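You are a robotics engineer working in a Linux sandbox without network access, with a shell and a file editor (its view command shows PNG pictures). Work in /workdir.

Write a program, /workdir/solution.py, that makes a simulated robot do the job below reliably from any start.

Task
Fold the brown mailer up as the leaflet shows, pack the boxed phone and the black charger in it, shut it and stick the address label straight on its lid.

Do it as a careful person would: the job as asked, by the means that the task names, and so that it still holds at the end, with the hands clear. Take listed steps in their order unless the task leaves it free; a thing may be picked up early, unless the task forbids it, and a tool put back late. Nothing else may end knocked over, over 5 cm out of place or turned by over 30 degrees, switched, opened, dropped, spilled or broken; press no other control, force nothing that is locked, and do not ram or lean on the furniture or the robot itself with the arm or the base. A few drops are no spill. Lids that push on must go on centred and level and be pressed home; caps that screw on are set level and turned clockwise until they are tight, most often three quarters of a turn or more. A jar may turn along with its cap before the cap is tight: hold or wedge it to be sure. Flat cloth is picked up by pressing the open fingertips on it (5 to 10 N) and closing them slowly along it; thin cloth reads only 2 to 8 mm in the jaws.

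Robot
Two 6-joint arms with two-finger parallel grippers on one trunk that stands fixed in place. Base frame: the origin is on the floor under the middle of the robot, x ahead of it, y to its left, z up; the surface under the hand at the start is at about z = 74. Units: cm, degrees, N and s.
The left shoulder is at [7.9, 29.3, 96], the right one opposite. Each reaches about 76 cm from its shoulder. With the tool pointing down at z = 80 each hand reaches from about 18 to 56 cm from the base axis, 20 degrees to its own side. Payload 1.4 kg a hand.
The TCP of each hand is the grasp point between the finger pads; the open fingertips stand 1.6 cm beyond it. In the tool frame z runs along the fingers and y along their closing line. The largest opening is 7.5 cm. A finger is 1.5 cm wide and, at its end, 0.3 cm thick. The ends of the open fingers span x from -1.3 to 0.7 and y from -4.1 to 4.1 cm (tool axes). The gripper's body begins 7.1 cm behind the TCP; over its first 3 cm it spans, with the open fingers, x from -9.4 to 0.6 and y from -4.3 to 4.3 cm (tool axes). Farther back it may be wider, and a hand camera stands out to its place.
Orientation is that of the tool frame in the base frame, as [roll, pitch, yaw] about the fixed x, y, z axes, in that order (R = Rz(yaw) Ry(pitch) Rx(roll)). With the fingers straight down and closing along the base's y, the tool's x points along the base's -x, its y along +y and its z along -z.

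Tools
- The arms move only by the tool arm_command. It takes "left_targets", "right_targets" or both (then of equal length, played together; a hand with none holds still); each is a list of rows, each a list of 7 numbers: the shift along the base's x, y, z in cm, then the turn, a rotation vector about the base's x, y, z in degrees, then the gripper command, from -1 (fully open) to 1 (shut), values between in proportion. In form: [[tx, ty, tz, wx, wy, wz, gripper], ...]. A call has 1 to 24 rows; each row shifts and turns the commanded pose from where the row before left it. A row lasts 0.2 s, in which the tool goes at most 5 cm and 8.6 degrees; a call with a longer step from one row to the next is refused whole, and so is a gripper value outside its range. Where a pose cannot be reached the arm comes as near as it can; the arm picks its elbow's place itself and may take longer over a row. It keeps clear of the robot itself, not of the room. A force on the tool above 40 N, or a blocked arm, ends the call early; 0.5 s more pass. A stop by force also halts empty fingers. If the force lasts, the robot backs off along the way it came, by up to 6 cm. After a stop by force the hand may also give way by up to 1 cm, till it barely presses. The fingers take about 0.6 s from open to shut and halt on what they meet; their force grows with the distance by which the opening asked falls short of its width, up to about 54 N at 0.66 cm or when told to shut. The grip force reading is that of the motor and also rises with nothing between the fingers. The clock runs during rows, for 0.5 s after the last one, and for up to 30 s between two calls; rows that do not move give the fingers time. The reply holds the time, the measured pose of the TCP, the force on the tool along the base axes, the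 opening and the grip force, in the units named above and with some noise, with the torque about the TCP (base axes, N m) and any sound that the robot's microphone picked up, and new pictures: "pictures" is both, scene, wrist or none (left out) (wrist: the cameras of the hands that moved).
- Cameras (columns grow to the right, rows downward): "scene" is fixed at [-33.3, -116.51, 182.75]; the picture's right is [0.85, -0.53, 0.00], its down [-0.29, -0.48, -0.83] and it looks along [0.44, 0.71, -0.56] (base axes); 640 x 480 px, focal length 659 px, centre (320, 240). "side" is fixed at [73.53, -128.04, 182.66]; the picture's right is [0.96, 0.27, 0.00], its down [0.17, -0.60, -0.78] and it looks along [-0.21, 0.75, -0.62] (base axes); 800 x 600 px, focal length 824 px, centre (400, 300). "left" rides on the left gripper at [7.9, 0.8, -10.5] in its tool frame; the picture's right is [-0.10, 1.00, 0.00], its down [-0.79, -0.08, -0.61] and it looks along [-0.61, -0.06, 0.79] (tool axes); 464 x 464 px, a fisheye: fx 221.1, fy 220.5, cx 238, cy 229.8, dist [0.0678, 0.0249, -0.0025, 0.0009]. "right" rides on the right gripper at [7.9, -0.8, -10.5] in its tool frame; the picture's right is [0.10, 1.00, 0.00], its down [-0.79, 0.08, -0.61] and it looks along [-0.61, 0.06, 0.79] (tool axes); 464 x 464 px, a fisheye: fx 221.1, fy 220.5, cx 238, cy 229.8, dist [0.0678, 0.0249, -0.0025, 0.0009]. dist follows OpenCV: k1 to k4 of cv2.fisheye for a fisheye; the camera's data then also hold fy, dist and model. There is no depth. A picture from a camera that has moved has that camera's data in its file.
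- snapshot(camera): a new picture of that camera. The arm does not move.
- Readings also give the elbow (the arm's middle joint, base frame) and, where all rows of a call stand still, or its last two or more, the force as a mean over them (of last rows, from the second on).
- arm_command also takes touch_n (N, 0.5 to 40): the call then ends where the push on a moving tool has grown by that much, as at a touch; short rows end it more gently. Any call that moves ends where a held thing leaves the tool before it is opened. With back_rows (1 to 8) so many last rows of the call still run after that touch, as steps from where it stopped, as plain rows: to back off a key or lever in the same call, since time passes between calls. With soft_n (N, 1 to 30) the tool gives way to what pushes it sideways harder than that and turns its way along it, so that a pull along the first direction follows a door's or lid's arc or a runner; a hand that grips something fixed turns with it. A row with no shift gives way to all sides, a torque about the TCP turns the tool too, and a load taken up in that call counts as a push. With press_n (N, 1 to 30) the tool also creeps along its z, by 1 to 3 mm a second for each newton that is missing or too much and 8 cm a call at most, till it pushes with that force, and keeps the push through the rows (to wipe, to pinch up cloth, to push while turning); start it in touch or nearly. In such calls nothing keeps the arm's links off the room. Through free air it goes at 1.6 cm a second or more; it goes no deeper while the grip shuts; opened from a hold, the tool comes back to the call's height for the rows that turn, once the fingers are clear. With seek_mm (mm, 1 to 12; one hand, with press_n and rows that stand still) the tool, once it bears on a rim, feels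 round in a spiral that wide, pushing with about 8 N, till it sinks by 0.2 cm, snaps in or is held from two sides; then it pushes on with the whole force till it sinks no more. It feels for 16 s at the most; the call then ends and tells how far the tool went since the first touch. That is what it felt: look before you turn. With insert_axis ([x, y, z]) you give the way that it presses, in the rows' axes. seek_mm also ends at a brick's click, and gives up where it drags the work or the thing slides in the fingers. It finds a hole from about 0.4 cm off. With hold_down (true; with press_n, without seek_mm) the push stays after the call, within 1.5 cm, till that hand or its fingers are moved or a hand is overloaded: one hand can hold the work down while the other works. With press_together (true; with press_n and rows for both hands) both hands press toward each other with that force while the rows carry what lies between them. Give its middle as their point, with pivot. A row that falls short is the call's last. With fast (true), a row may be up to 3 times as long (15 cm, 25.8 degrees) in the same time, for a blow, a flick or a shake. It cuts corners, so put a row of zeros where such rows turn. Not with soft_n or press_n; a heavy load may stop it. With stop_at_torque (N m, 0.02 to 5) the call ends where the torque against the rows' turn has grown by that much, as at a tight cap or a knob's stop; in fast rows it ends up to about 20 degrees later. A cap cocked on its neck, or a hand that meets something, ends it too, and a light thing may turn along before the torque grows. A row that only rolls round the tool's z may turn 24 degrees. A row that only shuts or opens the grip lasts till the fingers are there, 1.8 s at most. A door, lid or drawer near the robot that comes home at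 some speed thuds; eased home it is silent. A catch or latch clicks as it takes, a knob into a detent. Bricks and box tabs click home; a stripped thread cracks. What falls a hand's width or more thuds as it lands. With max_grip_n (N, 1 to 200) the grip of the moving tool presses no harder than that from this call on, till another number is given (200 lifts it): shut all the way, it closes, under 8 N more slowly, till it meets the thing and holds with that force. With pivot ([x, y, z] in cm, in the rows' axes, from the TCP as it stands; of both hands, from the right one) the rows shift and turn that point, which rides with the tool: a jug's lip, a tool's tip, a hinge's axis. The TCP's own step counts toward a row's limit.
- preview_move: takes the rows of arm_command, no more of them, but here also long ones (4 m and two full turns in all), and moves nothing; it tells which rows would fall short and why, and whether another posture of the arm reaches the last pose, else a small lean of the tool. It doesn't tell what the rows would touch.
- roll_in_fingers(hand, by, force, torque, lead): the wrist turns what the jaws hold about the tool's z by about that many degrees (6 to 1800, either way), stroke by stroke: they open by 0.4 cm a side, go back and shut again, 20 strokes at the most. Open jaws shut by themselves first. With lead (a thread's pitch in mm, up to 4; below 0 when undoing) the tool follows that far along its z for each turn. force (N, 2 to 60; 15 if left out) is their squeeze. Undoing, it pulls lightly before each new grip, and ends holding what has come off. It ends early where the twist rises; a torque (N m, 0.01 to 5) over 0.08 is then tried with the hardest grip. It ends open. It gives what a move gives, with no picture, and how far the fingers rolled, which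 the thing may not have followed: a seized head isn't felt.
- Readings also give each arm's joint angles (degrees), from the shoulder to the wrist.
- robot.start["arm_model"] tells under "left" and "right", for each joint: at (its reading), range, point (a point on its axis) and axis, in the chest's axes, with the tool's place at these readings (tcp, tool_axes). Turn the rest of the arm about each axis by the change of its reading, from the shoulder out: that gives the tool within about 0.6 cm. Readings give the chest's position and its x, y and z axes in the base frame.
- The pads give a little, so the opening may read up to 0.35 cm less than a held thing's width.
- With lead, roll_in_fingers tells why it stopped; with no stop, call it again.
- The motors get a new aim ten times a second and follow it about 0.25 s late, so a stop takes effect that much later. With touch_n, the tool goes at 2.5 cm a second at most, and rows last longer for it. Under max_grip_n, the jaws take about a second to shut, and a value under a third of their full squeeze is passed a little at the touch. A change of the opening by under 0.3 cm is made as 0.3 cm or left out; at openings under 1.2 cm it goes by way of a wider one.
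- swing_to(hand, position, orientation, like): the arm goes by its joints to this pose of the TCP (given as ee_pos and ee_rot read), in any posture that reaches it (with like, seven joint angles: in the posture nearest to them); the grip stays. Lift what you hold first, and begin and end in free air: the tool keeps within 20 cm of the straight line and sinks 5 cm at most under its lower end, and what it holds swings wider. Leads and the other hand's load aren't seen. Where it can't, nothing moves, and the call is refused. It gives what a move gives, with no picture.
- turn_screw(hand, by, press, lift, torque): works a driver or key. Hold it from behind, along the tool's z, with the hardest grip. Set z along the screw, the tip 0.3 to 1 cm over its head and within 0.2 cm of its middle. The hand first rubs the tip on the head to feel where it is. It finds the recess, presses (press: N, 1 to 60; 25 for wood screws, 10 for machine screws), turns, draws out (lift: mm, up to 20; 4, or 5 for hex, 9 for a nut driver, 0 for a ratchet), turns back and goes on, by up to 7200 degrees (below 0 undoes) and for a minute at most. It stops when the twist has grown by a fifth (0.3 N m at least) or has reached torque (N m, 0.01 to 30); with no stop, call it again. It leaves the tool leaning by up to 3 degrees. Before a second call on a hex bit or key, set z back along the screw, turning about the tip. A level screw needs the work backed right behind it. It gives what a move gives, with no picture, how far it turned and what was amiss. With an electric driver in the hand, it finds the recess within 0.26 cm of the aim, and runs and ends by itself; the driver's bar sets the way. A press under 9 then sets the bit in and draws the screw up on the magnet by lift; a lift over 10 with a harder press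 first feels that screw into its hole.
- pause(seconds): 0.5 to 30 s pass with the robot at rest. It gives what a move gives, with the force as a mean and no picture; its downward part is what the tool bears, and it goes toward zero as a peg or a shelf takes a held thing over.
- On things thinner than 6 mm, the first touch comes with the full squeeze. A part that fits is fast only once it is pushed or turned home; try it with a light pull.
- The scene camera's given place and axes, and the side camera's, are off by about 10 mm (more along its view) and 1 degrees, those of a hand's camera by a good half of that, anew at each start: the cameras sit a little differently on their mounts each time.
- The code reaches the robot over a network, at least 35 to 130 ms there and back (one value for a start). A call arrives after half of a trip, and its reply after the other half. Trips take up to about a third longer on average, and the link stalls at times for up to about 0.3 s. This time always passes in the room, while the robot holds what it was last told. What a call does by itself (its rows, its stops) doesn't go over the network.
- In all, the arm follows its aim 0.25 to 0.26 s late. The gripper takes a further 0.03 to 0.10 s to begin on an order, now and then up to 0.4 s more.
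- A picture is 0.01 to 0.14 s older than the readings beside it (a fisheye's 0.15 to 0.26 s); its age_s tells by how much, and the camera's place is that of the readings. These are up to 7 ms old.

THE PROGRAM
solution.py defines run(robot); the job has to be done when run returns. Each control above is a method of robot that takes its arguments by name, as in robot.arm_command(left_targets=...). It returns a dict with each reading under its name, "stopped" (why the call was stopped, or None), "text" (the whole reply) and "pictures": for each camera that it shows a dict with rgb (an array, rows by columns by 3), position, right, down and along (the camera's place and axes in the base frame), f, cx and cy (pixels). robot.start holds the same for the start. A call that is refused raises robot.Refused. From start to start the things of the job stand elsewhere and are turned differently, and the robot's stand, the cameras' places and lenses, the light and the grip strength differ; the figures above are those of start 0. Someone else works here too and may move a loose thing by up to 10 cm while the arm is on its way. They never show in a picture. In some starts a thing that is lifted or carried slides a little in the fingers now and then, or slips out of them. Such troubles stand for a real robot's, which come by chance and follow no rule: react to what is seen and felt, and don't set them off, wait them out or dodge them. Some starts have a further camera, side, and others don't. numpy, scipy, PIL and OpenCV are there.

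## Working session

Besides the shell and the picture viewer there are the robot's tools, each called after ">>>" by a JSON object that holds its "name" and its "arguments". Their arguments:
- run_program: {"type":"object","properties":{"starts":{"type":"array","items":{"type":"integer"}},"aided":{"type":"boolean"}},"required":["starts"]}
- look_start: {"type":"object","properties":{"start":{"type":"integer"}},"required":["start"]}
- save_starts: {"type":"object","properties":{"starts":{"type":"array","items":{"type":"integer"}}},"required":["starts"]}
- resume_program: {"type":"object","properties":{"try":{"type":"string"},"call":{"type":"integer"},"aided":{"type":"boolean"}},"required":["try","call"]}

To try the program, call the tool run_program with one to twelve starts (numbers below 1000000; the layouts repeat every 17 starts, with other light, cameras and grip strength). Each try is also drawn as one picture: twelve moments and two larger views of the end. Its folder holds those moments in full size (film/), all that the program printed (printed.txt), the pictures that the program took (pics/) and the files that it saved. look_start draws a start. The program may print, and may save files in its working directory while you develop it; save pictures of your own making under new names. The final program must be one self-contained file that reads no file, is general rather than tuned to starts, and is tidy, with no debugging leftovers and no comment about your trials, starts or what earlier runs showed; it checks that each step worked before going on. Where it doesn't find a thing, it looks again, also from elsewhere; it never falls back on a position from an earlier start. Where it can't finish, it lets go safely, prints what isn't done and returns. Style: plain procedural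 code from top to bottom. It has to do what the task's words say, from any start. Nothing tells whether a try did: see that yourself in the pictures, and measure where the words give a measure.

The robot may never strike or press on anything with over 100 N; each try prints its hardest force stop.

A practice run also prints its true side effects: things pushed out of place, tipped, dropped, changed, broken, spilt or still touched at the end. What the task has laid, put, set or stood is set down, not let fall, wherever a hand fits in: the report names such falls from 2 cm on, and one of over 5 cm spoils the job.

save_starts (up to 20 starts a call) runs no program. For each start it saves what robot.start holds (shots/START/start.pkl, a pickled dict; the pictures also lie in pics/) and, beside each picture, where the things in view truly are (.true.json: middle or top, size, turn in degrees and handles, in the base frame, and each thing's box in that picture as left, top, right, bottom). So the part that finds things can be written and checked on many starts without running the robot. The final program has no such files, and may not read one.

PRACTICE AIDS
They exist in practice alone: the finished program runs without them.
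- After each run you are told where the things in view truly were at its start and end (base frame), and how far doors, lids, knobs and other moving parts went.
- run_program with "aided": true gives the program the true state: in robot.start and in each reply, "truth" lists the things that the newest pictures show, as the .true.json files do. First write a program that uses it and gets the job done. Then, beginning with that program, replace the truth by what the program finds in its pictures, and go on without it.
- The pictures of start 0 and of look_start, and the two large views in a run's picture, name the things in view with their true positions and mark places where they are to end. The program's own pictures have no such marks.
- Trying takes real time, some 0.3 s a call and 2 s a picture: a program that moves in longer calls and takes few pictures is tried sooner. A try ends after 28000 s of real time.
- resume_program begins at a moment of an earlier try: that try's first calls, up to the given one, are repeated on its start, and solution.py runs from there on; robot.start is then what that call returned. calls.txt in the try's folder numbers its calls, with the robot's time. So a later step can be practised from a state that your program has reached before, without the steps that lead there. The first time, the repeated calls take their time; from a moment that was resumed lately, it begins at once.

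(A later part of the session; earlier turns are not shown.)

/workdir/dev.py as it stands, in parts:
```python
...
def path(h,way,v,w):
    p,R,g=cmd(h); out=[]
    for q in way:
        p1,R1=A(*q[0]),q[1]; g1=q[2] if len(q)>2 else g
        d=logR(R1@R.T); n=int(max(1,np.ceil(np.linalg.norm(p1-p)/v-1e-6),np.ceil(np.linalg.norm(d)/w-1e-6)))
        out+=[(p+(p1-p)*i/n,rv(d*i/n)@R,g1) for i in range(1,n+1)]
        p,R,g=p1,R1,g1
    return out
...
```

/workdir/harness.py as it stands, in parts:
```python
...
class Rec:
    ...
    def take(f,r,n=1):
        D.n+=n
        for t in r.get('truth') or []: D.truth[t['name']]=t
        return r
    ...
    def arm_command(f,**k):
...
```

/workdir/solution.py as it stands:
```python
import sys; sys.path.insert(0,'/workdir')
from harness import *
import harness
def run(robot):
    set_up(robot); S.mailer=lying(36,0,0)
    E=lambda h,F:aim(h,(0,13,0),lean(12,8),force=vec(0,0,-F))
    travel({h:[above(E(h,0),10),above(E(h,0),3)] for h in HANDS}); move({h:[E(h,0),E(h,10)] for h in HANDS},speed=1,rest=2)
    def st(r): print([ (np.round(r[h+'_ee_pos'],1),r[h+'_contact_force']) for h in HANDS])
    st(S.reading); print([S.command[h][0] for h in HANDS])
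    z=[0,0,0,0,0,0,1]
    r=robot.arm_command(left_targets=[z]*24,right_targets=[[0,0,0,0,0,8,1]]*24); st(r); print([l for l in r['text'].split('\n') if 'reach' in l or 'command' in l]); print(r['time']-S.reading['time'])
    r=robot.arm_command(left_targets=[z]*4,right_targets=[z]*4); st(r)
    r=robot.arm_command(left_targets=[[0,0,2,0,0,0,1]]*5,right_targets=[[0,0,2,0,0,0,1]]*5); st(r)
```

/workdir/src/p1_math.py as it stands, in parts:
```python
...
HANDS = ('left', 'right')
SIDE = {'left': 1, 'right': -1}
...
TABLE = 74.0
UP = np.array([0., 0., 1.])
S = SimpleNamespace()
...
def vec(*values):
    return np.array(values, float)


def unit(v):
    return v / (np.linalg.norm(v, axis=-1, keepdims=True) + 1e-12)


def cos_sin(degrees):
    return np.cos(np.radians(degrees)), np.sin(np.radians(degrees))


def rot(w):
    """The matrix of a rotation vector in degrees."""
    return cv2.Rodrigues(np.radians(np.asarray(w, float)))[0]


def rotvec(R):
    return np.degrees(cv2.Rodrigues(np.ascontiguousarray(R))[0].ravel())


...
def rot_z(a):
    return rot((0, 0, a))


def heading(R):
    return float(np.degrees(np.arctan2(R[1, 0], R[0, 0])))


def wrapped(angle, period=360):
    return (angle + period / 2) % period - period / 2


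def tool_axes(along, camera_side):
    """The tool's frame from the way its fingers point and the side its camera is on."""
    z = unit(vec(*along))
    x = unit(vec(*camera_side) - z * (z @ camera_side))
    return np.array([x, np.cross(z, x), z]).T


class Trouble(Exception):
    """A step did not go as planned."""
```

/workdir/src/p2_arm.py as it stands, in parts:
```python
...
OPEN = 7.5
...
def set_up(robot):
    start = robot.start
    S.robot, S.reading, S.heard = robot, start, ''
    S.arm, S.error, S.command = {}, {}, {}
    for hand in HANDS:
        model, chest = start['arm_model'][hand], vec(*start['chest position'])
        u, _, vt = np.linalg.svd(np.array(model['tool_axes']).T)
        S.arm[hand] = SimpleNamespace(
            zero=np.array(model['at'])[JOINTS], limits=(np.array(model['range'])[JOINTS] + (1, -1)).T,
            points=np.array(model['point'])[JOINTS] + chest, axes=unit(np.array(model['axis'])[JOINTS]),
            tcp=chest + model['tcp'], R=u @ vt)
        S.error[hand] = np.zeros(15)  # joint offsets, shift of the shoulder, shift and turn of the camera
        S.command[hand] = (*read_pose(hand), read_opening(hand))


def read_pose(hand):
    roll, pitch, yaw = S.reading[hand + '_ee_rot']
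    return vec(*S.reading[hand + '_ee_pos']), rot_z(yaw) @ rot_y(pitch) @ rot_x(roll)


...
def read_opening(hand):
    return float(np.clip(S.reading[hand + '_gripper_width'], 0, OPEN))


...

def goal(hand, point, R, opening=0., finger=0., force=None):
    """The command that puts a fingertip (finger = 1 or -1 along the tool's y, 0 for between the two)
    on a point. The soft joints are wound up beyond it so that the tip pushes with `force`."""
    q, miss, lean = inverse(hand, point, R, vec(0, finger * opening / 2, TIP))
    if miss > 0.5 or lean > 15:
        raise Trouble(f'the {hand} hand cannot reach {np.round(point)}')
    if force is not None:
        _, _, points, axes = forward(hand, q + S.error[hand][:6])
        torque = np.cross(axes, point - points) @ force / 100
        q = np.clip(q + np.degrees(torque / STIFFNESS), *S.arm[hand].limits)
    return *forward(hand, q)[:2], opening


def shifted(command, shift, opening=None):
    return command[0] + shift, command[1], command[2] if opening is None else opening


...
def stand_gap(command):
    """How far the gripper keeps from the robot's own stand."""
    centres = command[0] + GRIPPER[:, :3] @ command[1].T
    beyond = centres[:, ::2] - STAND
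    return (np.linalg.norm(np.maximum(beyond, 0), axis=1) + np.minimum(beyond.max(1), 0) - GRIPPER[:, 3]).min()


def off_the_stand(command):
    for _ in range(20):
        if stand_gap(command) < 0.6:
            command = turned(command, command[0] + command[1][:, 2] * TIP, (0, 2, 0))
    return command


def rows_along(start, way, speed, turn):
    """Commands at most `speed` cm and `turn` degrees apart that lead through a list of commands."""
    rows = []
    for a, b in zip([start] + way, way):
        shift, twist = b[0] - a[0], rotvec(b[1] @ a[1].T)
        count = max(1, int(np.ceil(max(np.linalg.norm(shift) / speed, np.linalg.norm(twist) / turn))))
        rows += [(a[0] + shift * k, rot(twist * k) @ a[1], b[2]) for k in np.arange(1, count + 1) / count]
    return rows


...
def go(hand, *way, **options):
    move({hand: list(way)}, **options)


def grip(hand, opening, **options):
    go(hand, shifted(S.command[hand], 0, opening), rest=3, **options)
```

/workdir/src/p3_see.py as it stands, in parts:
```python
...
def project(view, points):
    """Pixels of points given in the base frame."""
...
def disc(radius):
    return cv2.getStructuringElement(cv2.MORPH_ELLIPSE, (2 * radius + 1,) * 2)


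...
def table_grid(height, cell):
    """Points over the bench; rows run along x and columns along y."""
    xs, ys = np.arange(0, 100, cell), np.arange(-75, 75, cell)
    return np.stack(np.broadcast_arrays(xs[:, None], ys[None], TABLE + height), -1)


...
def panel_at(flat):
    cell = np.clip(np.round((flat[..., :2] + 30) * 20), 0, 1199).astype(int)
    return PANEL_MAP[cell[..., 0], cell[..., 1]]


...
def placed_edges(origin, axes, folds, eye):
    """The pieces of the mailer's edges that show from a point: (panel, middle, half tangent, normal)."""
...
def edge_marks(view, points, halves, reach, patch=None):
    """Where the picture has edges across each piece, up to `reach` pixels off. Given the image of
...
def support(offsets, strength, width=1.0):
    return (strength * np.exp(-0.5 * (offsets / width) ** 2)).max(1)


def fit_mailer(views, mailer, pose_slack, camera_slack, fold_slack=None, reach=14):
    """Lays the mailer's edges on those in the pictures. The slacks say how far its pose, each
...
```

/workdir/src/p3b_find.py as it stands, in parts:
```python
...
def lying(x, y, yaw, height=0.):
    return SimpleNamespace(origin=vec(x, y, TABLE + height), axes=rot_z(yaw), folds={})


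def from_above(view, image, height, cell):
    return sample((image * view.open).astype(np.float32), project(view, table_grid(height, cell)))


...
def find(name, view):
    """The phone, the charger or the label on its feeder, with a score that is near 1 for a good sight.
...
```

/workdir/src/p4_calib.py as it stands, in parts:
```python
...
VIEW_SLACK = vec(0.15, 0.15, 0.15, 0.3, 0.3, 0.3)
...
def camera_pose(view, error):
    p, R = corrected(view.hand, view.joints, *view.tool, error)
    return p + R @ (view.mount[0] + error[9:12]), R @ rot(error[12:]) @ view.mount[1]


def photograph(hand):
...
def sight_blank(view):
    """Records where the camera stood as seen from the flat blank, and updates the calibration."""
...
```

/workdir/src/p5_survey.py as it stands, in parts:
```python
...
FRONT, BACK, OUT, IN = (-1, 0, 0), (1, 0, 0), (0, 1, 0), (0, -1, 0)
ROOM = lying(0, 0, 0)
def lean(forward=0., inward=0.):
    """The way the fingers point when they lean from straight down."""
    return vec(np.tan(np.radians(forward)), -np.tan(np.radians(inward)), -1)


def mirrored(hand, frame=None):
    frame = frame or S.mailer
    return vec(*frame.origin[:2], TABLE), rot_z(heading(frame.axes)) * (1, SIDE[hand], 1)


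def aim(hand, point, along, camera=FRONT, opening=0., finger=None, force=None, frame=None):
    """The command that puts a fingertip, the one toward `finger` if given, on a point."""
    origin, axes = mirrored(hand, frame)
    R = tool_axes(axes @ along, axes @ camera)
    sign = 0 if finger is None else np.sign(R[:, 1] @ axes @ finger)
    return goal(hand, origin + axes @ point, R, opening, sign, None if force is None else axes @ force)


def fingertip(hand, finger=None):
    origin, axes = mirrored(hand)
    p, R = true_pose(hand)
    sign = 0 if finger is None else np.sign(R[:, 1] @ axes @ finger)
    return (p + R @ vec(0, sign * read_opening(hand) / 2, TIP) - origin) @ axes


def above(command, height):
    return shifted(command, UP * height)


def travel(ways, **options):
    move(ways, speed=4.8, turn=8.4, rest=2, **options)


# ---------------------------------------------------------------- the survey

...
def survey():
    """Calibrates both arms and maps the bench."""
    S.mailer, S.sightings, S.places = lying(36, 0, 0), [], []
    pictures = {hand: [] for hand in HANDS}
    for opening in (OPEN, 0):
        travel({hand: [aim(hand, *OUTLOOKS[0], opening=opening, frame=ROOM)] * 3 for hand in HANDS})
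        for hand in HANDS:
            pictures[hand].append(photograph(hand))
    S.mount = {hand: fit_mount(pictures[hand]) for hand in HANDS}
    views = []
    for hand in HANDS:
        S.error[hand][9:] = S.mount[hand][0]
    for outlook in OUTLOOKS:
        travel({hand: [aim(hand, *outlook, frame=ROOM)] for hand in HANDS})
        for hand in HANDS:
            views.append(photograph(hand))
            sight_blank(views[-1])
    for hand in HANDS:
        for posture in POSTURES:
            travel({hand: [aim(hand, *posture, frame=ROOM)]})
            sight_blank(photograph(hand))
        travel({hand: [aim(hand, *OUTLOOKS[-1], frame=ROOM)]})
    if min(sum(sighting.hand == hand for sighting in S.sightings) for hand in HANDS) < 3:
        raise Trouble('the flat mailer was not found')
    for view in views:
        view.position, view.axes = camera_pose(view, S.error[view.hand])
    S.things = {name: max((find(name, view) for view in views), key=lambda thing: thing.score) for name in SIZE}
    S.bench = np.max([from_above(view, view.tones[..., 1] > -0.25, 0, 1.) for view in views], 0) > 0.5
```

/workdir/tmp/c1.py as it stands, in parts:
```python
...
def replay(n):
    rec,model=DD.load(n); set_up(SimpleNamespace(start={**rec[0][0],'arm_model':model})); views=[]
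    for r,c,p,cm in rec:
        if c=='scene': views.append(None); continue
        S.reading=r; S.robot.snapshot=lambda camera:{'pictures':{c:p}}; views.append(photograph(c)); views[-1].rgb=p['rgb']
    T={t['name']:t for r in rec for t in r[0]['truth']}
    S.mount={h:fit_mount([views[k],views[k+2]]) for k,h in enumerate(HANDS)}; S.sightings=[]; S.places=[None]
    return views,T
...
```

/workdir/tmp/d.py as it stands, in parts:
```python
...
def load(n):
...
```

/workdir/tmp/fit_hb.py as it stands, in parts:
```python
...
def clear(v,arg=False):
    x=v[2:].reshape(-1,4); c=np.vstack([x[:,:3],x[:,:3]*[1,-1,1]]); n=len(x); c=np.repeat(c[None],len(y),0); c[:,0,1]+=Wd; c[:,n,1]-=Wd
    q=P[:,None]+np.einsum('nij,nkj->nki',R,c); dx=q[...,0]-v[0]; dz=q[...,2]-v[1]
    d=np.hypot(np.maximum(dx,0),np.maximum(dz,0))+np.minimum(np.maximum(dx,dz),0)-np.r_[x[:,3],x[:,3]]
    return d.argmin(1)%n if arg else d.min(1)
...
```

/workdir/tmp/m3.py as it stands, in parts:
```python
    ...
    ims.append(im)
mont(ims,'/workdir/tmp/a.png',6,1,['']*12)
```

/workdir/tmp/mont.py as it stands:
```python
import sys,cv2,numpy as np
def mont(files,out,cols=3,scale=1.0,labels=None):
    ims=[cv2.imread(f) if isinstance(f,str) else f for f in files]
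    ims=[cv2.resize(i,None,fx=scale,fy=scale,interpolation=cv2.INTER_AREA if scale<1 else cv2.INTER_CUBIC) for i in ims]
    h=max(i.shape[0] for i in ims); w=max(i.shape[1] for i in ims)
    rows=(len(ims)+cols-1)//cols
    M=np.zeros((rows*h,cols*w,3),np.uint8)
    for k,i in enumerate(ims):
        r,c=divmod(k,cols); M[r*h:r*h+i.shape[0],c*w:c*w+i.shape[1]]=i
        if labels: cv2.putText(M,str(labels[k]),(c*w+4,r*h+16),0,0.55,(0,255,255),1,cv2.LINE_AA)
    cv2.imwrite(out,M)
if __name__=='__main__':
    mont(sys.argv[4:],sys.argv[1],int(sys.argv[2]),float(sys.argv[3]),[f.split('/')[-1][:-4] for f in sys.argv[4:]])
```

```bash
cd /workdir
python - <<'E'
p='/workdir/src/p2_arm.py'; s=open(p).read()
a=s.index('def rows_along'); b=s.index('def go(')
s=s[:a]+'''def toward(start, end, distance, angle):
    """The command that leaves `start` for `end` by at most so many cm and degrees."""
    shift, twist = end[0] - start[0], rotvec(end[1] @ start[1].T)
    shift = unit(shift) * min(distance, np.linalg.norm(shift))
    twist = unit(twist) * min(angle, np.linalg.norm(twist))
    return start[0] + shift, rot(twist) @ start[1], end[2]


def apart(a, b):
    return vec(np.linalg.norm(b[0] - a[0]), np.linalg.norm(rotvec(b[1] @ a[1].T)))


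def rows_along(start, way, speed, turn):
    """Commands at most `speed` cm and `turn` degrees apart that lead through a list of commands."""
    rows = []
    for a, b in zip([start] + way, way):
        count = max(1, int(np.ceil(max(apart(a, b) / (speed, turn)))))
        rows += [off_the_stand(toward(a, b, *apart(a, b) * k / count)) for k in range(1, count + 1)]
    return rows


def play(ways, options):
    """Sends one call's rows, keeps track of the commanded poses and returns how many rows ran."""
    sent, targets = {hand: [S.command[hand]] for hand in ways}, {}
    for hand, rows in sent.items():
        for wanted in ways[hand]:
            rows.append(toward(rows[-1], wanted, 4.95, 8.55))
        targets[hand + '_targets'] = [
            [*map(float, b[0] - a[0]), *map(float, rotvec(b[1] @ a[1].T)), float(1 - 2 * b[2] / OPEN)]
            for a, b in zip(rows, rows[1:])]
    S.reading = S.robot.arm_command(**targets, **options)
    S.heard += S.reading.get('heard') or ''
    stopped = S.reading['stopped']
    short = {key.split()[0]: text for key, text in S.reading.items() if 'out of reach' in key}
    ended = re.search(r'row (\\d+)', stopped or ''.join(short.values()))
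    for hand, rows in sent.items():
        ran = min(int(ended[1]), len(rows) - 1) if ended else len(rows) - 1
        lack = re.search(r'short by ([\\d.]+) cm and ([\\d.]+)', short.get(hand, ''))
        pose = toward(rows[ran], rows[ran - 1], float(lack[1]), float(lack[2])) if lack else rows[ran]
        S.command[hand] = (*(read_pose(hand) if stopped else pose[:2]), rows[ran][2])
        S.astray[hand] |= bool(stopped or hand in short)
    if stopped and 'left the tool' not in stopped:
        raise Trouble(stopped)
    return ran


def move(ways, speed=3., turn=8., rest=0, **options):
    """Leads each hand through its list of commands; `rest` rows at the end stand still."""
    ways = {hand: rows_along(S.command[hand], way, speed, turn) for hand, way in ways.items()}
    count = max(map(len, ways.values())) + rest
    ways = {hand: way + way[-1:] * (count - len(way)) for hand, way in ways.items()}
    done = 0
    while done < count:
        done += play({hand: way[done:done + 24] for hand, way in ways.items()}, options)
    for hand, way in ways.items():
        if S.astray[hand] and not S.reading['stopped'] and apart(S.command[hand], way[-1])[0] > 3:
            raise Trouble(f'the {hand} hand did not get to its place')


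def travel(ways, **options):
    """A quick move that ends in free air, where what the hand sags is made up for from then on."""
    move(ways, speed=4.8, turn=8.2, rest=2, **options)
    for hand in ways:
        command, reading = S.command[hand], (*read_pose(hand), S.command[hand][2])
        lag = apart(command, reading)
        if lag[0] > 3 and not S.astray[hand]:
            raise Trouble(f'the {hand} hand is held up')
        S.command[hand] = toward(command, reading, *lag * (1 if S.astray[hand] else 0.3))
        S.astray[hand] = False


'''+s[b:]
s=s.replace("    S.arm, S.error, S.command = {}, {}, {}\n","    S.arm, S.error, S.command, S.astray = {}, {}, {}, dict.fromkeys(HANDS, False)\n")
open(p,'w').write(s)
p='/workdir/src/p5_survey.py'; s=open(p).read()
a=s.index('def travel'); b=s.index('# ---------------------------------------------------------------- the survey')
s=s[:a]+'''def rise(*hands, height=14.):
    """Eases off whatever the hands push on and takes the fingertips straight up to a height."""
    here = {hand: (*read_pose(hand), S.command[hand][2]) for hand in hands}
    move({hand: [pose, above(pose, max(height - fingertip(hand)[2], 0))] for hand, pose in here.items()})


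def press(spots, newtons):
    """Each hand comes down with shut jaws on its spot (point, way of the fingers) and stays pressing."""
    ways = {hand: [aim(hand, *spot, force=-UP * push) for push in (0, min(4, newtons), newtons)]
            for hand, spot in spots.items()}
    travel({hand: [above(way[0], 12), above(way[0], 3)] for hand, way in ways.items()})
    move(ways, speed=0.8, rest=1)


'''+s[b:]
s=s.replace("""    S.bench = np.max([from_above(view, view.tones[..., 1] > -0.25, 0, 1.) for view in views], 0) > 0.5
""","""    S.wood = np.max([from_above(view, abs(view.tones[..., 1]) < 0.25, 0, 1.) for view in views], 0) > 0.5
    S.mat = np.max([from_above(view, view.tones[..., 2] < -0.45, 0, 1.) for view in views], 0) > 0.5
""")
open(p,'w').write(s)
E
cat > tmp/rv.py <<'E'
# replay recorded views: for n,step,where,hand,view,mailer,truth in views(run)
import sys,pickle,glob,time; sys.path[:0]=['/workdir/src','/workdir','/workdir/tmp']
from harness import *
from mont import mont
def rdir(run): return sorted(glob.glob(f'/workdir/runs/{run}*'))[0]
def state(run,index=None):
    marks=pickle.load(open(rdir(run)+'/marks.pkl','rb')); st,T=pickle.loads(marks[max(marks) if index is None else index][2]); vars(S).update(st); return T
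def records(run):
    f=open(rdir(run)+'/views.pkl','rb')
    try:
        while 1: yield pickle.load(f)
    except EOFError: return
def view_of(rec):
    n,step,wh,hand,pic,reading,err,mailer,T=rec
    S.reading=reading; S.error=err; S.robot=SimpleNamespace(snapshot=lambda camera:{'pictures':{hand:pic}}); v=photograph(hand); v.rgb=pic['rgb']; v.n=n; return v
def draw(v,m,col=(0,255,255),k=2):
    im=cv2.resize(v.rgb[...,::-1],None,fx=k,fy=k,interpolation=cv2.INTER_CUBIC)
    _,p,h,_=placed_edges(m.origin,m.axes,m.folds,v.position)
    for a,b in zip(project(v,p-h*.5),project(v,p+h*.5)): cv2.line(im,((a+.5)*k).astype(int),((b+.5)*k).astype(int),col,1)
    return im[::-1,::-1].copy()
E
cat > tmp/m4.py <<'E'
# gather survey results (blank, things, maps) of the layouts seen so far
from c1 import *
import c1,pickle
from rv import *
out={}
def finish(views):
    for view in views: view.position, view.axes = camera_pose(view, S.error[view.hand])
    return dict(mailer=S.mailer,things={name: max((find(name, view) for view in views), key=lambda thing: thing.score) for name in SIZE},arm=S.arm,
     wood=np.max([from_above(view, abs(view.tones[..., 1]) < 0.25, 0, 1.) for view in views], 0) > 0.5, mat=np.max([from_above(view, view.tones[..., 2] < -0.45, 0, 1.) for view in views], 0) > 0.5)
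for n in (18,21,25,28,31,33):
    views,T=c1.replay(n); S.places=[]; S.mailer=lying(36,0,0)
    for v in views[2:]:
        if v is not None: v.position,v.axes=camera_pose(v,S.error[v.hand]); sight_blank(v)
    out[n%17]=finish([views[i] for i in (2,3,4,5,15,24)])
for n in (34,36,37,39):
    state(f'081_start{n}'); recs=list(records(f'081_start{n}')); views=[view_of(r) for r in recs[4:10]]; S.error=recs[-1][6]; S.mailer=recs[-1][7]; out[n%17]=finish(views)
pickle.dump(out,open('/workdir/tmp/surveys.pkl','wb'))
ims=[]
for k in sorted(out):
    o=out[k]; im=np.zeros((100,150,3),np.uint8); im[o['wood']]=(60,120,170); im[o['mat']]=(200,100,0)
    im[panel_at((table_grid(0,1.)-o['mailer'].origin)@o['mailer'].axes)>=0]=(120,170,210); ims.append(im[::-1,::-1].copy())
mont(ims,'/workdir/tmp/a.png',4,2.6,sorted(out))
E
cd tmp; python m4.py
```

```text
(no output)
```

View /workdir/tmp/a.png

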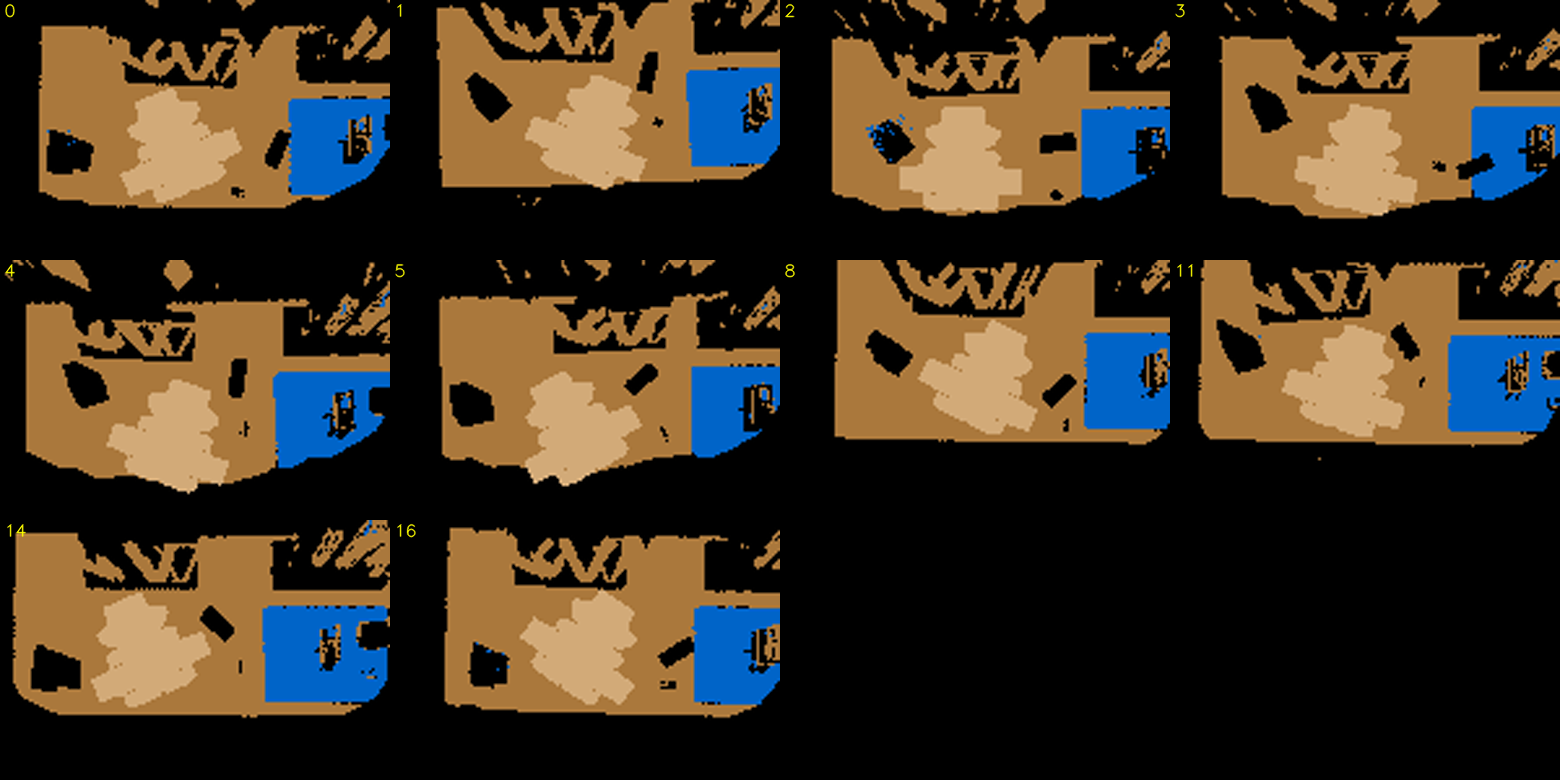

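```bash
cd /workdir; cat > src/p6_handle.py <<'E'
from p5_survey import *


# ---------------------------------------------------------------- looking at the mailer

LOOKOUT = ((-3, 17, 19), lean(8, 6))
POSE_SLACK = vec(1.5, 1.5, 0.1, 0.3, 0.3, 5)


def moved(mailer, shift=(0, 0), turn=0., **folds):
    new = lying(*mailer.origin[:2] + shift, heading(mailer.axes) + turn)
    new.folds = {**mailer.folds, **folds}
    return new


def fold_score(views, mailer, name):
    score = 0
    for view in views:
        panel, points, halves, _ = placed_edges(mailer.origin, mailer.axes, mailer.folds, view.position)
        _, offsets, strength, weight = edge_marks(view, points, halves, 4)
        score += weight @ (support(offsets, strength, 1.5) - CHANCE)
    return score


def locate(views, mailer, unsure):
    """The mailer's pose and folds in these views; the folds named in `unsure` are sought over a range."""
    def fit(guess, reach):
        bent = {name: 6 for name in NAMES if name in unsure or abs(guess.folds.get(name, 0)) > 3}
        return fit_mailer(views, guess, POSE_SLACK, VIEW_SLACK, bent, reach)

    def refold(best, cameras):
        for name, (low, high) in unsure.items():
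            tries = [SimpleNamespace(**{**vars(best), 'folds': {**best.folds, name: angle}})
                     for angle in np.arange(low, high + 1, 4.)]
            best = max(tries + [best], key=lambda guess: fold_score(cameras, guess, name))
        return fit(best, 8)

    found = []
    for span, turns in ((3, (0,)), (10.5, (-12, 0, 12))):
        offsets = np.linspace(-span, span, int(span / 3) * 2 + 1)
        fits = [fit(moved(mailer, (x, y), turn), 16) for x in offsets for y in offsets for turn in turns]
        found += [refold(*max(fits, key=lambda result: result[0].score))[0]]
        if found[-1].match > 0.55:
            break
    return max(found, key=lambda result: result.score)


def look(expect=None, unsure=None, hands=HANDS):
    """Takes the free hands to their lookouts and finds the mailer anew. `expect` gives the folds that
    have changed, and `unsure` the range of each fold that may be otherwise."""
    S.mailer.folds.update(expect or {})
    rise(*hands)
    for shift in (0, (-3, 3, 3), (3, 2, 2)):
        travel({hand: [aim(hand, vec(*LOOKOUT[0]) + shift, LOOKOUT[1])] for hand in hands})
        found = locate([photograph(hand) for hand in hands], S.mailer, unsure or {})
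        if found.match > 0.45:
            S.mailer = found
            return found.folds
    raise Trouble('the mailer was not found')


# ---------------------------------------------------------------- the phone and the charger

def spot(name, hand):
    """Looks for a loose thing from above its last place, and from either side of that if need be."""
    x, y, _ = S.things[name].origin
    x = np.clip(x - 4, 30, 48)
    for aside in (0, 12, -12):
        point = (x, np.clip(SIDE[hand] * y + aside, 8, 40), 20)
        travel({hand: [aim(hand, point, lean(max(10, x - 26), 0), frame=ROOM)]})
        thing = find(name, photograph(hand))
        if thing.score > 0.45:
            S.things[name] = thing
            return thing
    raise Trouble(f'the {name} was not found')


def grasp_pose(thing, grasp, opening):
    """The right hand's fingertips on the table on both sides of a thing."""
    turn, tilt, along = grasp
    axes = rot_z(heading(thing.axes) + turn)
    point = vec(*thing.origin[:2], TABLE + 0.25 + 0.7 * cos_sin(tilt)[1]) + axes[:, 0] * along
    return goal('right', point, axes @ tool_axes(lean(tilt, 0), FRONT), opening, give=2)


def find_grasp(name, tilts, alongs=(0,)):
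    """(turn, tilt, shift along the thing) of the most upright grasp that the right arm can take."""
    thing = S.things[name]
    for along in alongs:
        for tilt in tilts:
            for turn in sorted((0, 180), key=lambda turn: abs(wrapped(heading(thing.axes) + turn - 20))):
                try:
                    pose = grasp_pose(thing, (turn, tilt, along), OPEN)
                    grasp_pose(moved(lying(*thing.origin[:2], heading(thing.axes)), (1, 0), 0), (turn, tilt - 3, along), OPEN)
                except Trouble:
                    continue
                if stand_gap(pose) > 1:
                    return turn, tilt, along
    return None


def holding(name):
    return abs(read_opening('right') - SIZE[name][1]) < 0.7


def pick(name, tilts, alongs=(0,)):
    """Grips the phone or the charger across its width and lifts it a little; returns the grasp."""
    thing = spot(name, 'right')
    for _ in range(4):
        grasp = find_grasp(name, tilts, alongs)
        if grasp is None:
            raise Trouble(f'the {name} lies out of reach')
        pose = grasp_pose(thing, grasp, OPEN)
        travel({'right': [shifted(pose, -pose[1][:, 2] * 4 + UP * 7)]})
        seen = find(name, photograph('right'))
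        S.things[name] = seen if seen.score > 0.4 else spot(name, 'right')
        change = np.linalg.norm(S.things[name].origin - thing.origin)
        twist = wrapped(heading(S.things[name].axes) - heading(thing.axes), 180)
        thing = S.things[name] = lying(*S.things[name].origin[:2], heading(thing.axes) + twist)
        if change < 1.5 and abs(twist) < 8 and seen.score > 0.4:
            break
    pose = grasp_pose(thing, grasp, OPEN, give=10)
    travel({'right': [above(pose, 4)]})
    go('right', pose, speed=1.5, rest=1)
    grip('right', 0, max_grip_n=200)
    go('right', shifted(pose, UP * 3, 0), speed=1.5)
    if not holding(name):
        raise Trouble(f'the {name} is not in the fingers')
    return grasp


def area(thing, size, margin):
    local = (table_grid(0, 1.) - thing.origin) @ thing.axes
    return (abs(local[..., :2]) < size[:2] / 2 + margin).all(-1)


def best_cell(blocked, stencil, cost):
    """The (x, y) at which a stencil covers the least that is blocked, for the least cost."""
    covered = cv2.filter2D(blocked.astype(np.float32), -1, stencil.astype(np.float32))
    grid = table_grid(0, 1.)
    return grid[np.unravel_index((covered + cost(grid[..., 0], grid[..., 1])).argmin(), covered.shape)][:2]


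def set_aside(name):
    """Lays the phone or the charger where it is easy to take and clear of the work."""
    other, = {'phone', 'charger'} - {name}
    blocked = (S.zone | area(S.things[other], SIZE[other], 2.5) | ~(S.free | S.mat)) + 0.03 * S.mat
    stencil = (abs(np.stack(np.mgrid[-9:10, -9:10], -1)) <= SIZE[name][:2] / 2 + 1.5).all(-1)
    x, y = best_cell(blocked, stencil, lambda x, y: 0.01 * np.hypot(x - 44, y + 30) + np.maximum(np.maximum(
        abs(x - 42) - 11, abs(y + 32) - 14), 0) ** 2)
    _, tilt, along = pick(name, range(12, 50, 6), (0, -SIZE[name][0] / 5))
    pose = grasp_pose(lying(x, y, 0), (0, tilt, along), 0, give=10)
    go('right', above(S.command['right'], 1), above(pose, 4), rest=1)
    if not holding(name):
        raise Trouble(f'the {name} slipped from the fingers')
    go('right', pose, speed=1., rest=2)
    grip('right', OPEN)
    S.things[name] = lying(x, y, 0)
    rise('right')


# ---------------------------------------------------------------- making room

def blank_area(mailer, margin):
    inside = panel_at((table_grid(0, 1.) - mailer.origin) @ mailer.axes) >= 0
    return cv2.dilate(inside.astype(np.uint8), disc(margin)) > 0


def drag_way(start, end):
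    """Poses that lead the blank to its place, keeping away from what stands left of and behind it."""
    poses = np.array([[*start.origin[:2], heading(start.axes)], [*end.origin[:2], heading(end.axes)]])
    corner = vec(*poses[:, :2].min(0), poses[1, 2])
    return [lying(*pose) for pose in np.r_[np.linspace(poses[0], corner, 5), np.linspace(corner, poses[1], 3)[1:]]]


def plan_room():
    """Chooses where to fold: near the best reach of both arms, with the blank and the fingers clear."""
    S.free = cv2.morphologyEx(S.wood.astype(np.uint8), cv2.MORPH_OPEN, disc(2)) > 0
    for name in ('phone', 'charger'):
        S.free |= area(S.things[name], SIZE[name], 3.5) & ~S.mat
    cells = np.stack(np.mgrid[-32:33, -32:33], -1)
    u, v = cells[..., 0], cells[..., 1]
    stencil = ((panel_at(cells) >= 0) & (u > -9)) | ((abs(u - 1) < 7) & (v > 0) & (v < 29)) | ((u == 29) & (abs(v) < 8))
    S.place = lying(*best_cell(~S.free, stencil, lambda x, y: 0.05 * (x - 37) ** 2 + 0.02 * y ** 2 + 9 * np.maximum(
        np.maximum(abs(x - 37) - 5, abs(y + 4) - 7), 0)), 0)
    S.zone = blank_area(S.place, 3) | area(S.place, vec(12, 56), 0)
    for pose in drag_way(S.mailer, S.place):
        S.zone |= blank_area(pose, 2)


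def in_the_way(name):
    return (area(S.things[name], SIZE[name], 0.5) & S.zone).any() or not find_grasp(name, PACKING_TILTS)


PACKING_TILTS = (10, 16, 22)


def drag_blank():
    """Both hands press on the blank and slide it to its place."""
    way = drag_way(S.mailer, S.place)
    spot_ = (np.clip(41 - (S.mailer.origin[0] + S.place.origin[0]) / 2, -3, 13), 7, CARD), lean(10, 15)
    press(dict.fromkeys(HANDS, spot_), 6)
    ways = {hand: [] for hand in HANDS}
    for before, pose in zip(way, way[1:] + way[-1:]):
        for hand in HANDS:
            (a, axes_a), (b, axes) = mirrored(hand, before), mirrored(hand, pose)
            pull = (b + axes @ spot_[0] - a - axes_a @ spot_[0]) @ axes
            force = 2.5 * pull / max(np.linalg.norm(pull), 0.5) - 6 * UP
            ways[hand].append(aim(hand, *spot_, force=force, frame=pose))
    for first in range(len(way) - 1):
        move({hand: ways[hand][first:first + 1] for hand in HANDS}, speed=1.5)
    S.mailer = moved(S.place)
    look()
    return np.linalg.norm(S.mailer.origin - S.place.origin) < 1.5 and abs(heading(S.mailer.axes)) < 4
E
python - <<'E'
p='/workdir/src/p2_arm.py'; s=open(p).read()
s=s.replace("def goal(hand, point, R, opening=0., finger=0., force=None):","def goal(hand, point, R, opening=0., finger=0., force=None, give=15):")
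s=s.replace("""    on a point. The soft joints are wound up beyond it so that the tip pushes with `force`.\"\"\"""","""    on a point, the tool leaning by up to `give` degrees if it must. The soft joints are wound up
    beyond that pose so that the tip pushes with `force`.\"\"\"""").replace("lean > 15","lean > give")
open(p,'w').write(s)
p='/workdir/src/p6_handle.py'; s=open(p).read()
s=s.replace("def grasp_pose(thing, grasp, opening):","def grasp_pose(thing, grasp, opening, give=10):").replace("opening, give=2)","opening, give=give)").replace(", give=10)\n    t",")\n    t").replace(", 0, give=10)",", 0)")
s=s.replace("""                    pose = grasp_pose(thing, (turn, tilt, along), OPEN)
                    grasp_pose(moved(lying(*thing.origin[:2], heading(thing.axes)), (1, 0), 0), (turn, tilt - 3, along), OPEN)
""","""                    pose = grasp_pose(thing, (turn, tilt, along), OPEN, give=1)
                    grasp_pose(thing, (turn, tilt - 4, along), OPEN, give=1)
""")
open(p,'w').write(s)
E
cat > src/p9_main.py <<'E'
from p6_handle import *

STEPS = [('survey', survey)]
E
cat > tmp/m5.py <<'E'
from rv import *
import p6_handle
out=pickle.load(open('/workdir/tmp/surveys.pkl','rb')); ims=[]
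for k in sorted(out):
    o=out[k]; vars(S).update(o); S.error={h:np.zeros(15) for h in HANDS}; plan_room()
    im=np.zeros((100,150,3),np.uint8); im[S.free]=(60,120,170); im[S.mat]=(200,100,0); im[S.zone]+=40
    im[blank_area(S.place,0)]=(120,170,210); res=[]
    for name in ('charger','phone'):
        im[area(S.things[name],SIZE[name],0)]=255
        if in_the_way(name):
            got={}
            def pk(n,t,a): got['g']=find_grasp(n,t,a); return got['g']
            p6_handle.pick=pk; p6_handle.go=p6_handle.grip=p6_handle.rise=lambda *a,**k:0; p6_handle.holding=lambda n:1; S.command={'right':(vec(0,0,0),np.eye(3),0)}
            try: set_aside(name)
            except Exception as e: res.append(repr(e))
            im[area(S.things[name],SIZE[name],0)]=(0,255,0); res+=[name,got['g'],S.things[name].origin[:2],in_the_way(name)]
        else: res+=[find_grasp(name,PACKING_TILTS)]
    print(k,S.place.origin[:2],*res); ims.append(im[::-1,::-1].copy())
mont(ims,'/workdir/tmp/a.png',4,2.6,sorted(out))
E
cd tmp; python m5.py
```

```text
0 [37.  1.] charger (180, 12, 0) [ 50. -25.] False (0, 10, 0)
1 [37.  0.] (0, 10, 0) phone (0, 42, 0) [ 41. -36.] False
2 [34. -5.] TypeError('cannot unpack non-iterable NoneType object') charger None [ 24.82 -30.89] True phone (180, 12, 0) [ 49. -33.] False
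3 [34.  0.] charger (180, 12, 0) [ 44. -30.] False (0, 10, 0)
4 [37. -8.] charger (0, 12, 0) [ 48. -29.] False phone (0, 12, 0) [ 53. -38.] False
5 [34.  0.] charger (0, 12, 0) [ 44. -30.] False phone (0, 12, 0) [ 53. -39.] False
8 [39.  0.] (0, 10, 0) (0, 10, 0)
11 [38.  0.] (0, 10, 0) phone (0, 36, 0) [ 37. -32.] False
14 [37.  0.] charger (0, 12, 0) [ 50. -23.] False phone (0, 24, 0) [ 33. -32.] False
16 [37.  0.] (180, 10, 0) (0, 10, 0)
```

View /workdir/tmp/a.png

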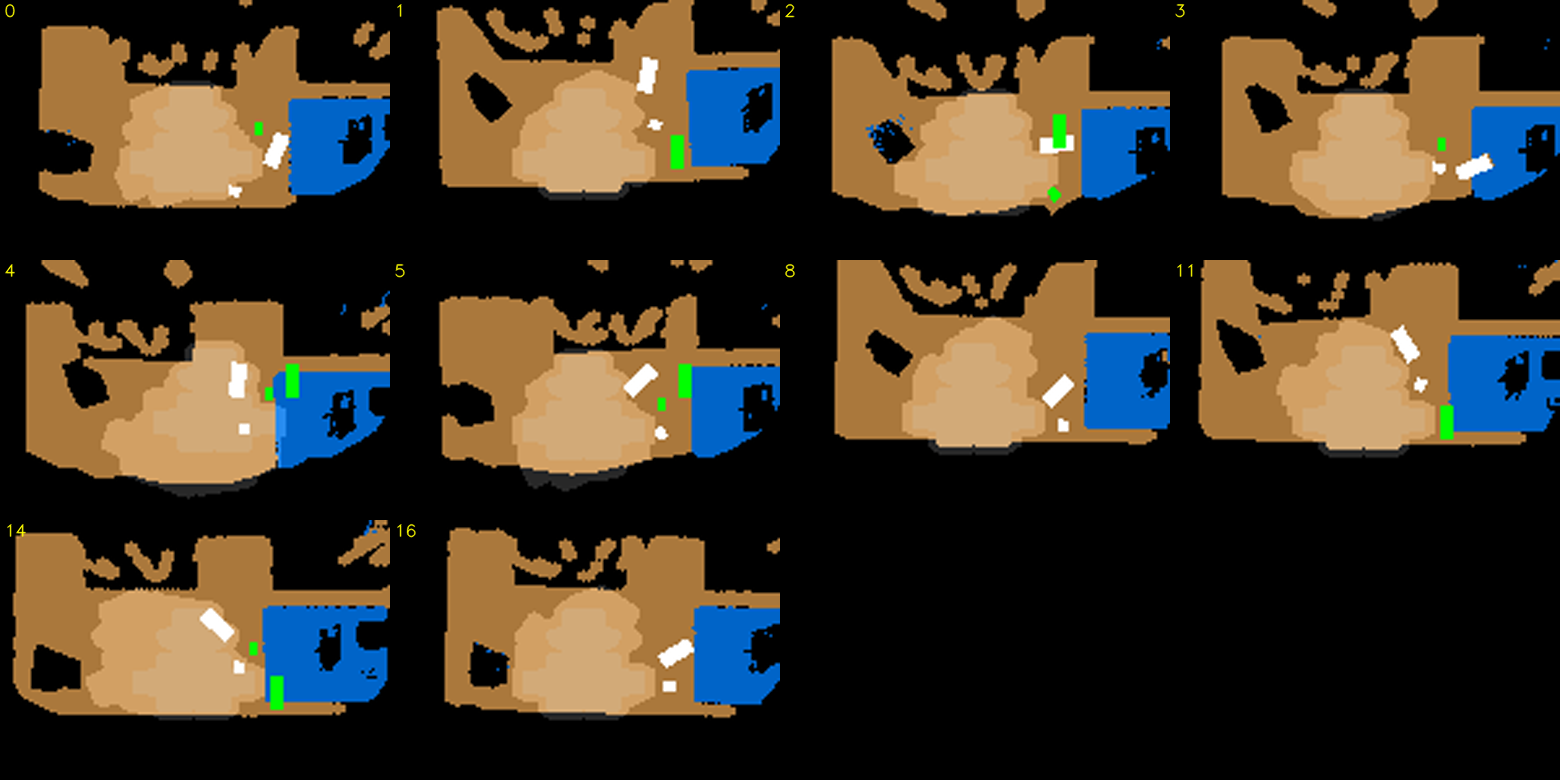

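```bash
cd /workdir; for r in 034 040 043 045 050 051 054 055 062 063 075 077 078 079; do echo "-- $r"; sed -n '/def run/,$p' runs/${r}_start0/solution.py | tail -n +2 | cut -c1-260; done
```

```text
-- 034
    init(robot); park()
    back_set('right'); front_chord('left')
-- 040
    init(robot); setM(); park('right')
    front_over('left')
-- 043
    init(robot); setM()
    front_ear('left'); look(); front_ear('right'); look('end')
-- 045
    init(robot); setM()
    back_up('right'); take(robot.pause(seconds=10)); snap('side','later')
-- 050
    init(robot); h='left'; setM(); P=tip(h); print(P)
    t=lambda F=None:T(h,P,Z(22,0),F=F)
    grip(h,1,n=4,max_grip_n=10)
    for N in (6,12,18,24):
        go(h,t((0,0,-N)),v=1,hold=1,say=str(N)); print(tip(h)); snap('side')
    go(h,t(),v=1); grip(h,G(4),n=4,max_grip_n=200); snap('side'); up(h,9); snap('side')
-- 051
    init(robot); setM()
    wall_hold('left'); let_go('right'); look('free'); park('right')
    side_up('right'); side_roll('right'); let_go('right'); let_go('left'); park(); look('end')
-- 054
    init(robot); setM(); away('left'); away('right'); look()
    pack('right','boxed phone',5.8,1.7,.3); pack('right','black charger',3.8,2.1,2.0); away('right'); look()
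-- 055
    init(robot); setM()
    flap_hold('left'); wing('right'); flap_hold('right'); flap_leave('left'); wing('left'); away('left'); flap_fold('right')
-- 062
    init(robot); setM()
    tuck('right'); shut('right')
-- 063
    init(robot)
    lid_home('right')
-- 075
    init(robot); h='left'; c=A(35.1,44.9,81.5); Q=Rz(-8)
    def P(p,dz=0,du=0,w=0,t=(0,0,0)):
        R=rv(Q@A(*t))@Q@Ry(p)@Rz(15)@tool((1,0,0),(0,-1,0)); co,n=cs(p); return c+Q@A(-1.53-1.5*co+du,-2,1.5*n+dz)-R[:,2]*1.6,R,G(w)
    def state(say):
        r=s.last; take(robot.snapshot(camera='side')); t=s.v['truth']['address label']; f=s.v['truth']['label feeder']
        print(say,'F',A(*r[h+'_contact_force']).round(0),A(*r[h+'_torque']).round(1),t['centre'],t['yaw'],t['foot_top_z'],f['centre'],f['tilt'],r[h+'_gripper_width'],r.get('heard'))
        return t['foot_top_z'][1]>85 or t['foot_top_z'][0]>82
    go(h,P(40,1.9,.4),hold=1); state('a')
    take(robot.pause(seconds=15))
    if state('15s'): return
    for t in ((-12,0,0),(-25,0,0),(12,0,0),(25,0,0),(0,0,-15),(0,0,15)):
        go(h,P(40,1.7,.3,t=t),hold=2)
        if state(str(t)): break
-- 077
    init(robot); h='left'; setM(); o,Q=frame(); Q=Q@Rz(-30)
    snap('side'); lab()
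    for i in range(3): take(robot.pause(seconds=.5+i*i)); snap(h); lab()
    def P(p,dz=0,du=0,dv=0,w=0):
        R=Q@Ry(p)@Rz(15)@tool((1,0,0),(0,-1,0)); return o+Q@A(-3.2+du,-2+dv,6.8+dz)-R[:,2]*1.6,R,G(w)
    go(h,[P(35,10,5,25),P(35,7)],v=3,hold=1); snap(h); lab()
    for dz in (5,4,3,2,1.2,.7):
        go(h,P(35,dz),v=1,hold=1); snap(h); lab()
    go(h,P(35,.7,w=3),v=1,hold=3); snap(h); lab()
    go(h,P(35,.7,-3,w=3),v=.5,hold=1,say='back'); snap(h); lab()
    go(h,P(35,6,-3,w=3),v=2,hold=1); snap(h); lab(); snap('side','end')
-- 078
    init(robot); h='left'; o,Q=frame(); Q=Q@Rz(-30)
    def P(p,dz=0,du=0,dv=0,w=0):
        R=Q@Ry(p)@Rz(15)@tool((1,0,0),(0,-1,0)); return o+Q@A(-3.2+du,-2+dv,6.8+dz)-R[:,2]*1.6,R,G(w)
    g='right'; E=lambda z,F=None,u=1.8,v=0:T(g,(u,v,z),Z(-8,32),x=(1,0,0) if 0 else O,F=F)
    go(g,[E(16,v=10),E(9)],v=4,w=8,hold=1); snap(g); lab()
    go(g,[E(6.7),E(6.7,(0,0,-6))],v=.6,hold=2,say='pin'); snap(g); lab()
    go(h,P(35,.7,w=1.5),v=1,hold=3); snap(g); lab()
    for du in (-1,-2,-3,-3.7):
        go(h,P(35,.7,du,w=1.5),v=.4,hold=1,say='back'); snap(g); lab()
    go(h,P(45,6,-4,w=3),v=2,hold=1); snap(g); lab()
    go(g,[E(6.7),E(11)],v=.6,hold=1); snap(g); lab(); snap('side','end')
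-- 079
    init(robot); h='left'
    p,R=meas(h); go(h,[(p+A(0,2,6),R,G(1.5)),(p+A(4,25,12),R,G(1.5))],v=3)
    g='right'; E=lambda z,F=None,u=1.8,v=0:T(g,(u,v,z),Z(8,22),x=O,F=F)
    go(g,[E(6.7),E(10)],v=.6,hold=1); snap(g); lab()
    take(robot.pause(seconds=3)); snap(g); lab()
    for u,v in ((0,0),(-3,0),(-2,3),(-2,-3),(2,3),(2,-3)):
        go(g,[E(8.5,u=u,v=v),E(6.7,u=u,v=v)],v=2); go(g,E(6.7,(0,0,-8),u,v),v=1,hold=2,say='p'); go(g,[E(6.7,u=u,v=v),E(9,u=u,v=v)],v=1.5); snap(g); lab()
    go(g,[E(6.7,u=0),E(6.7,(0,0,-3),0),E(6.7,(0,0,-3),0,5)],v=.7,hold=1,say='wipe'); go(g,E(11,u=0,v=4)); snap(g); lab(); snap('side','end')
```

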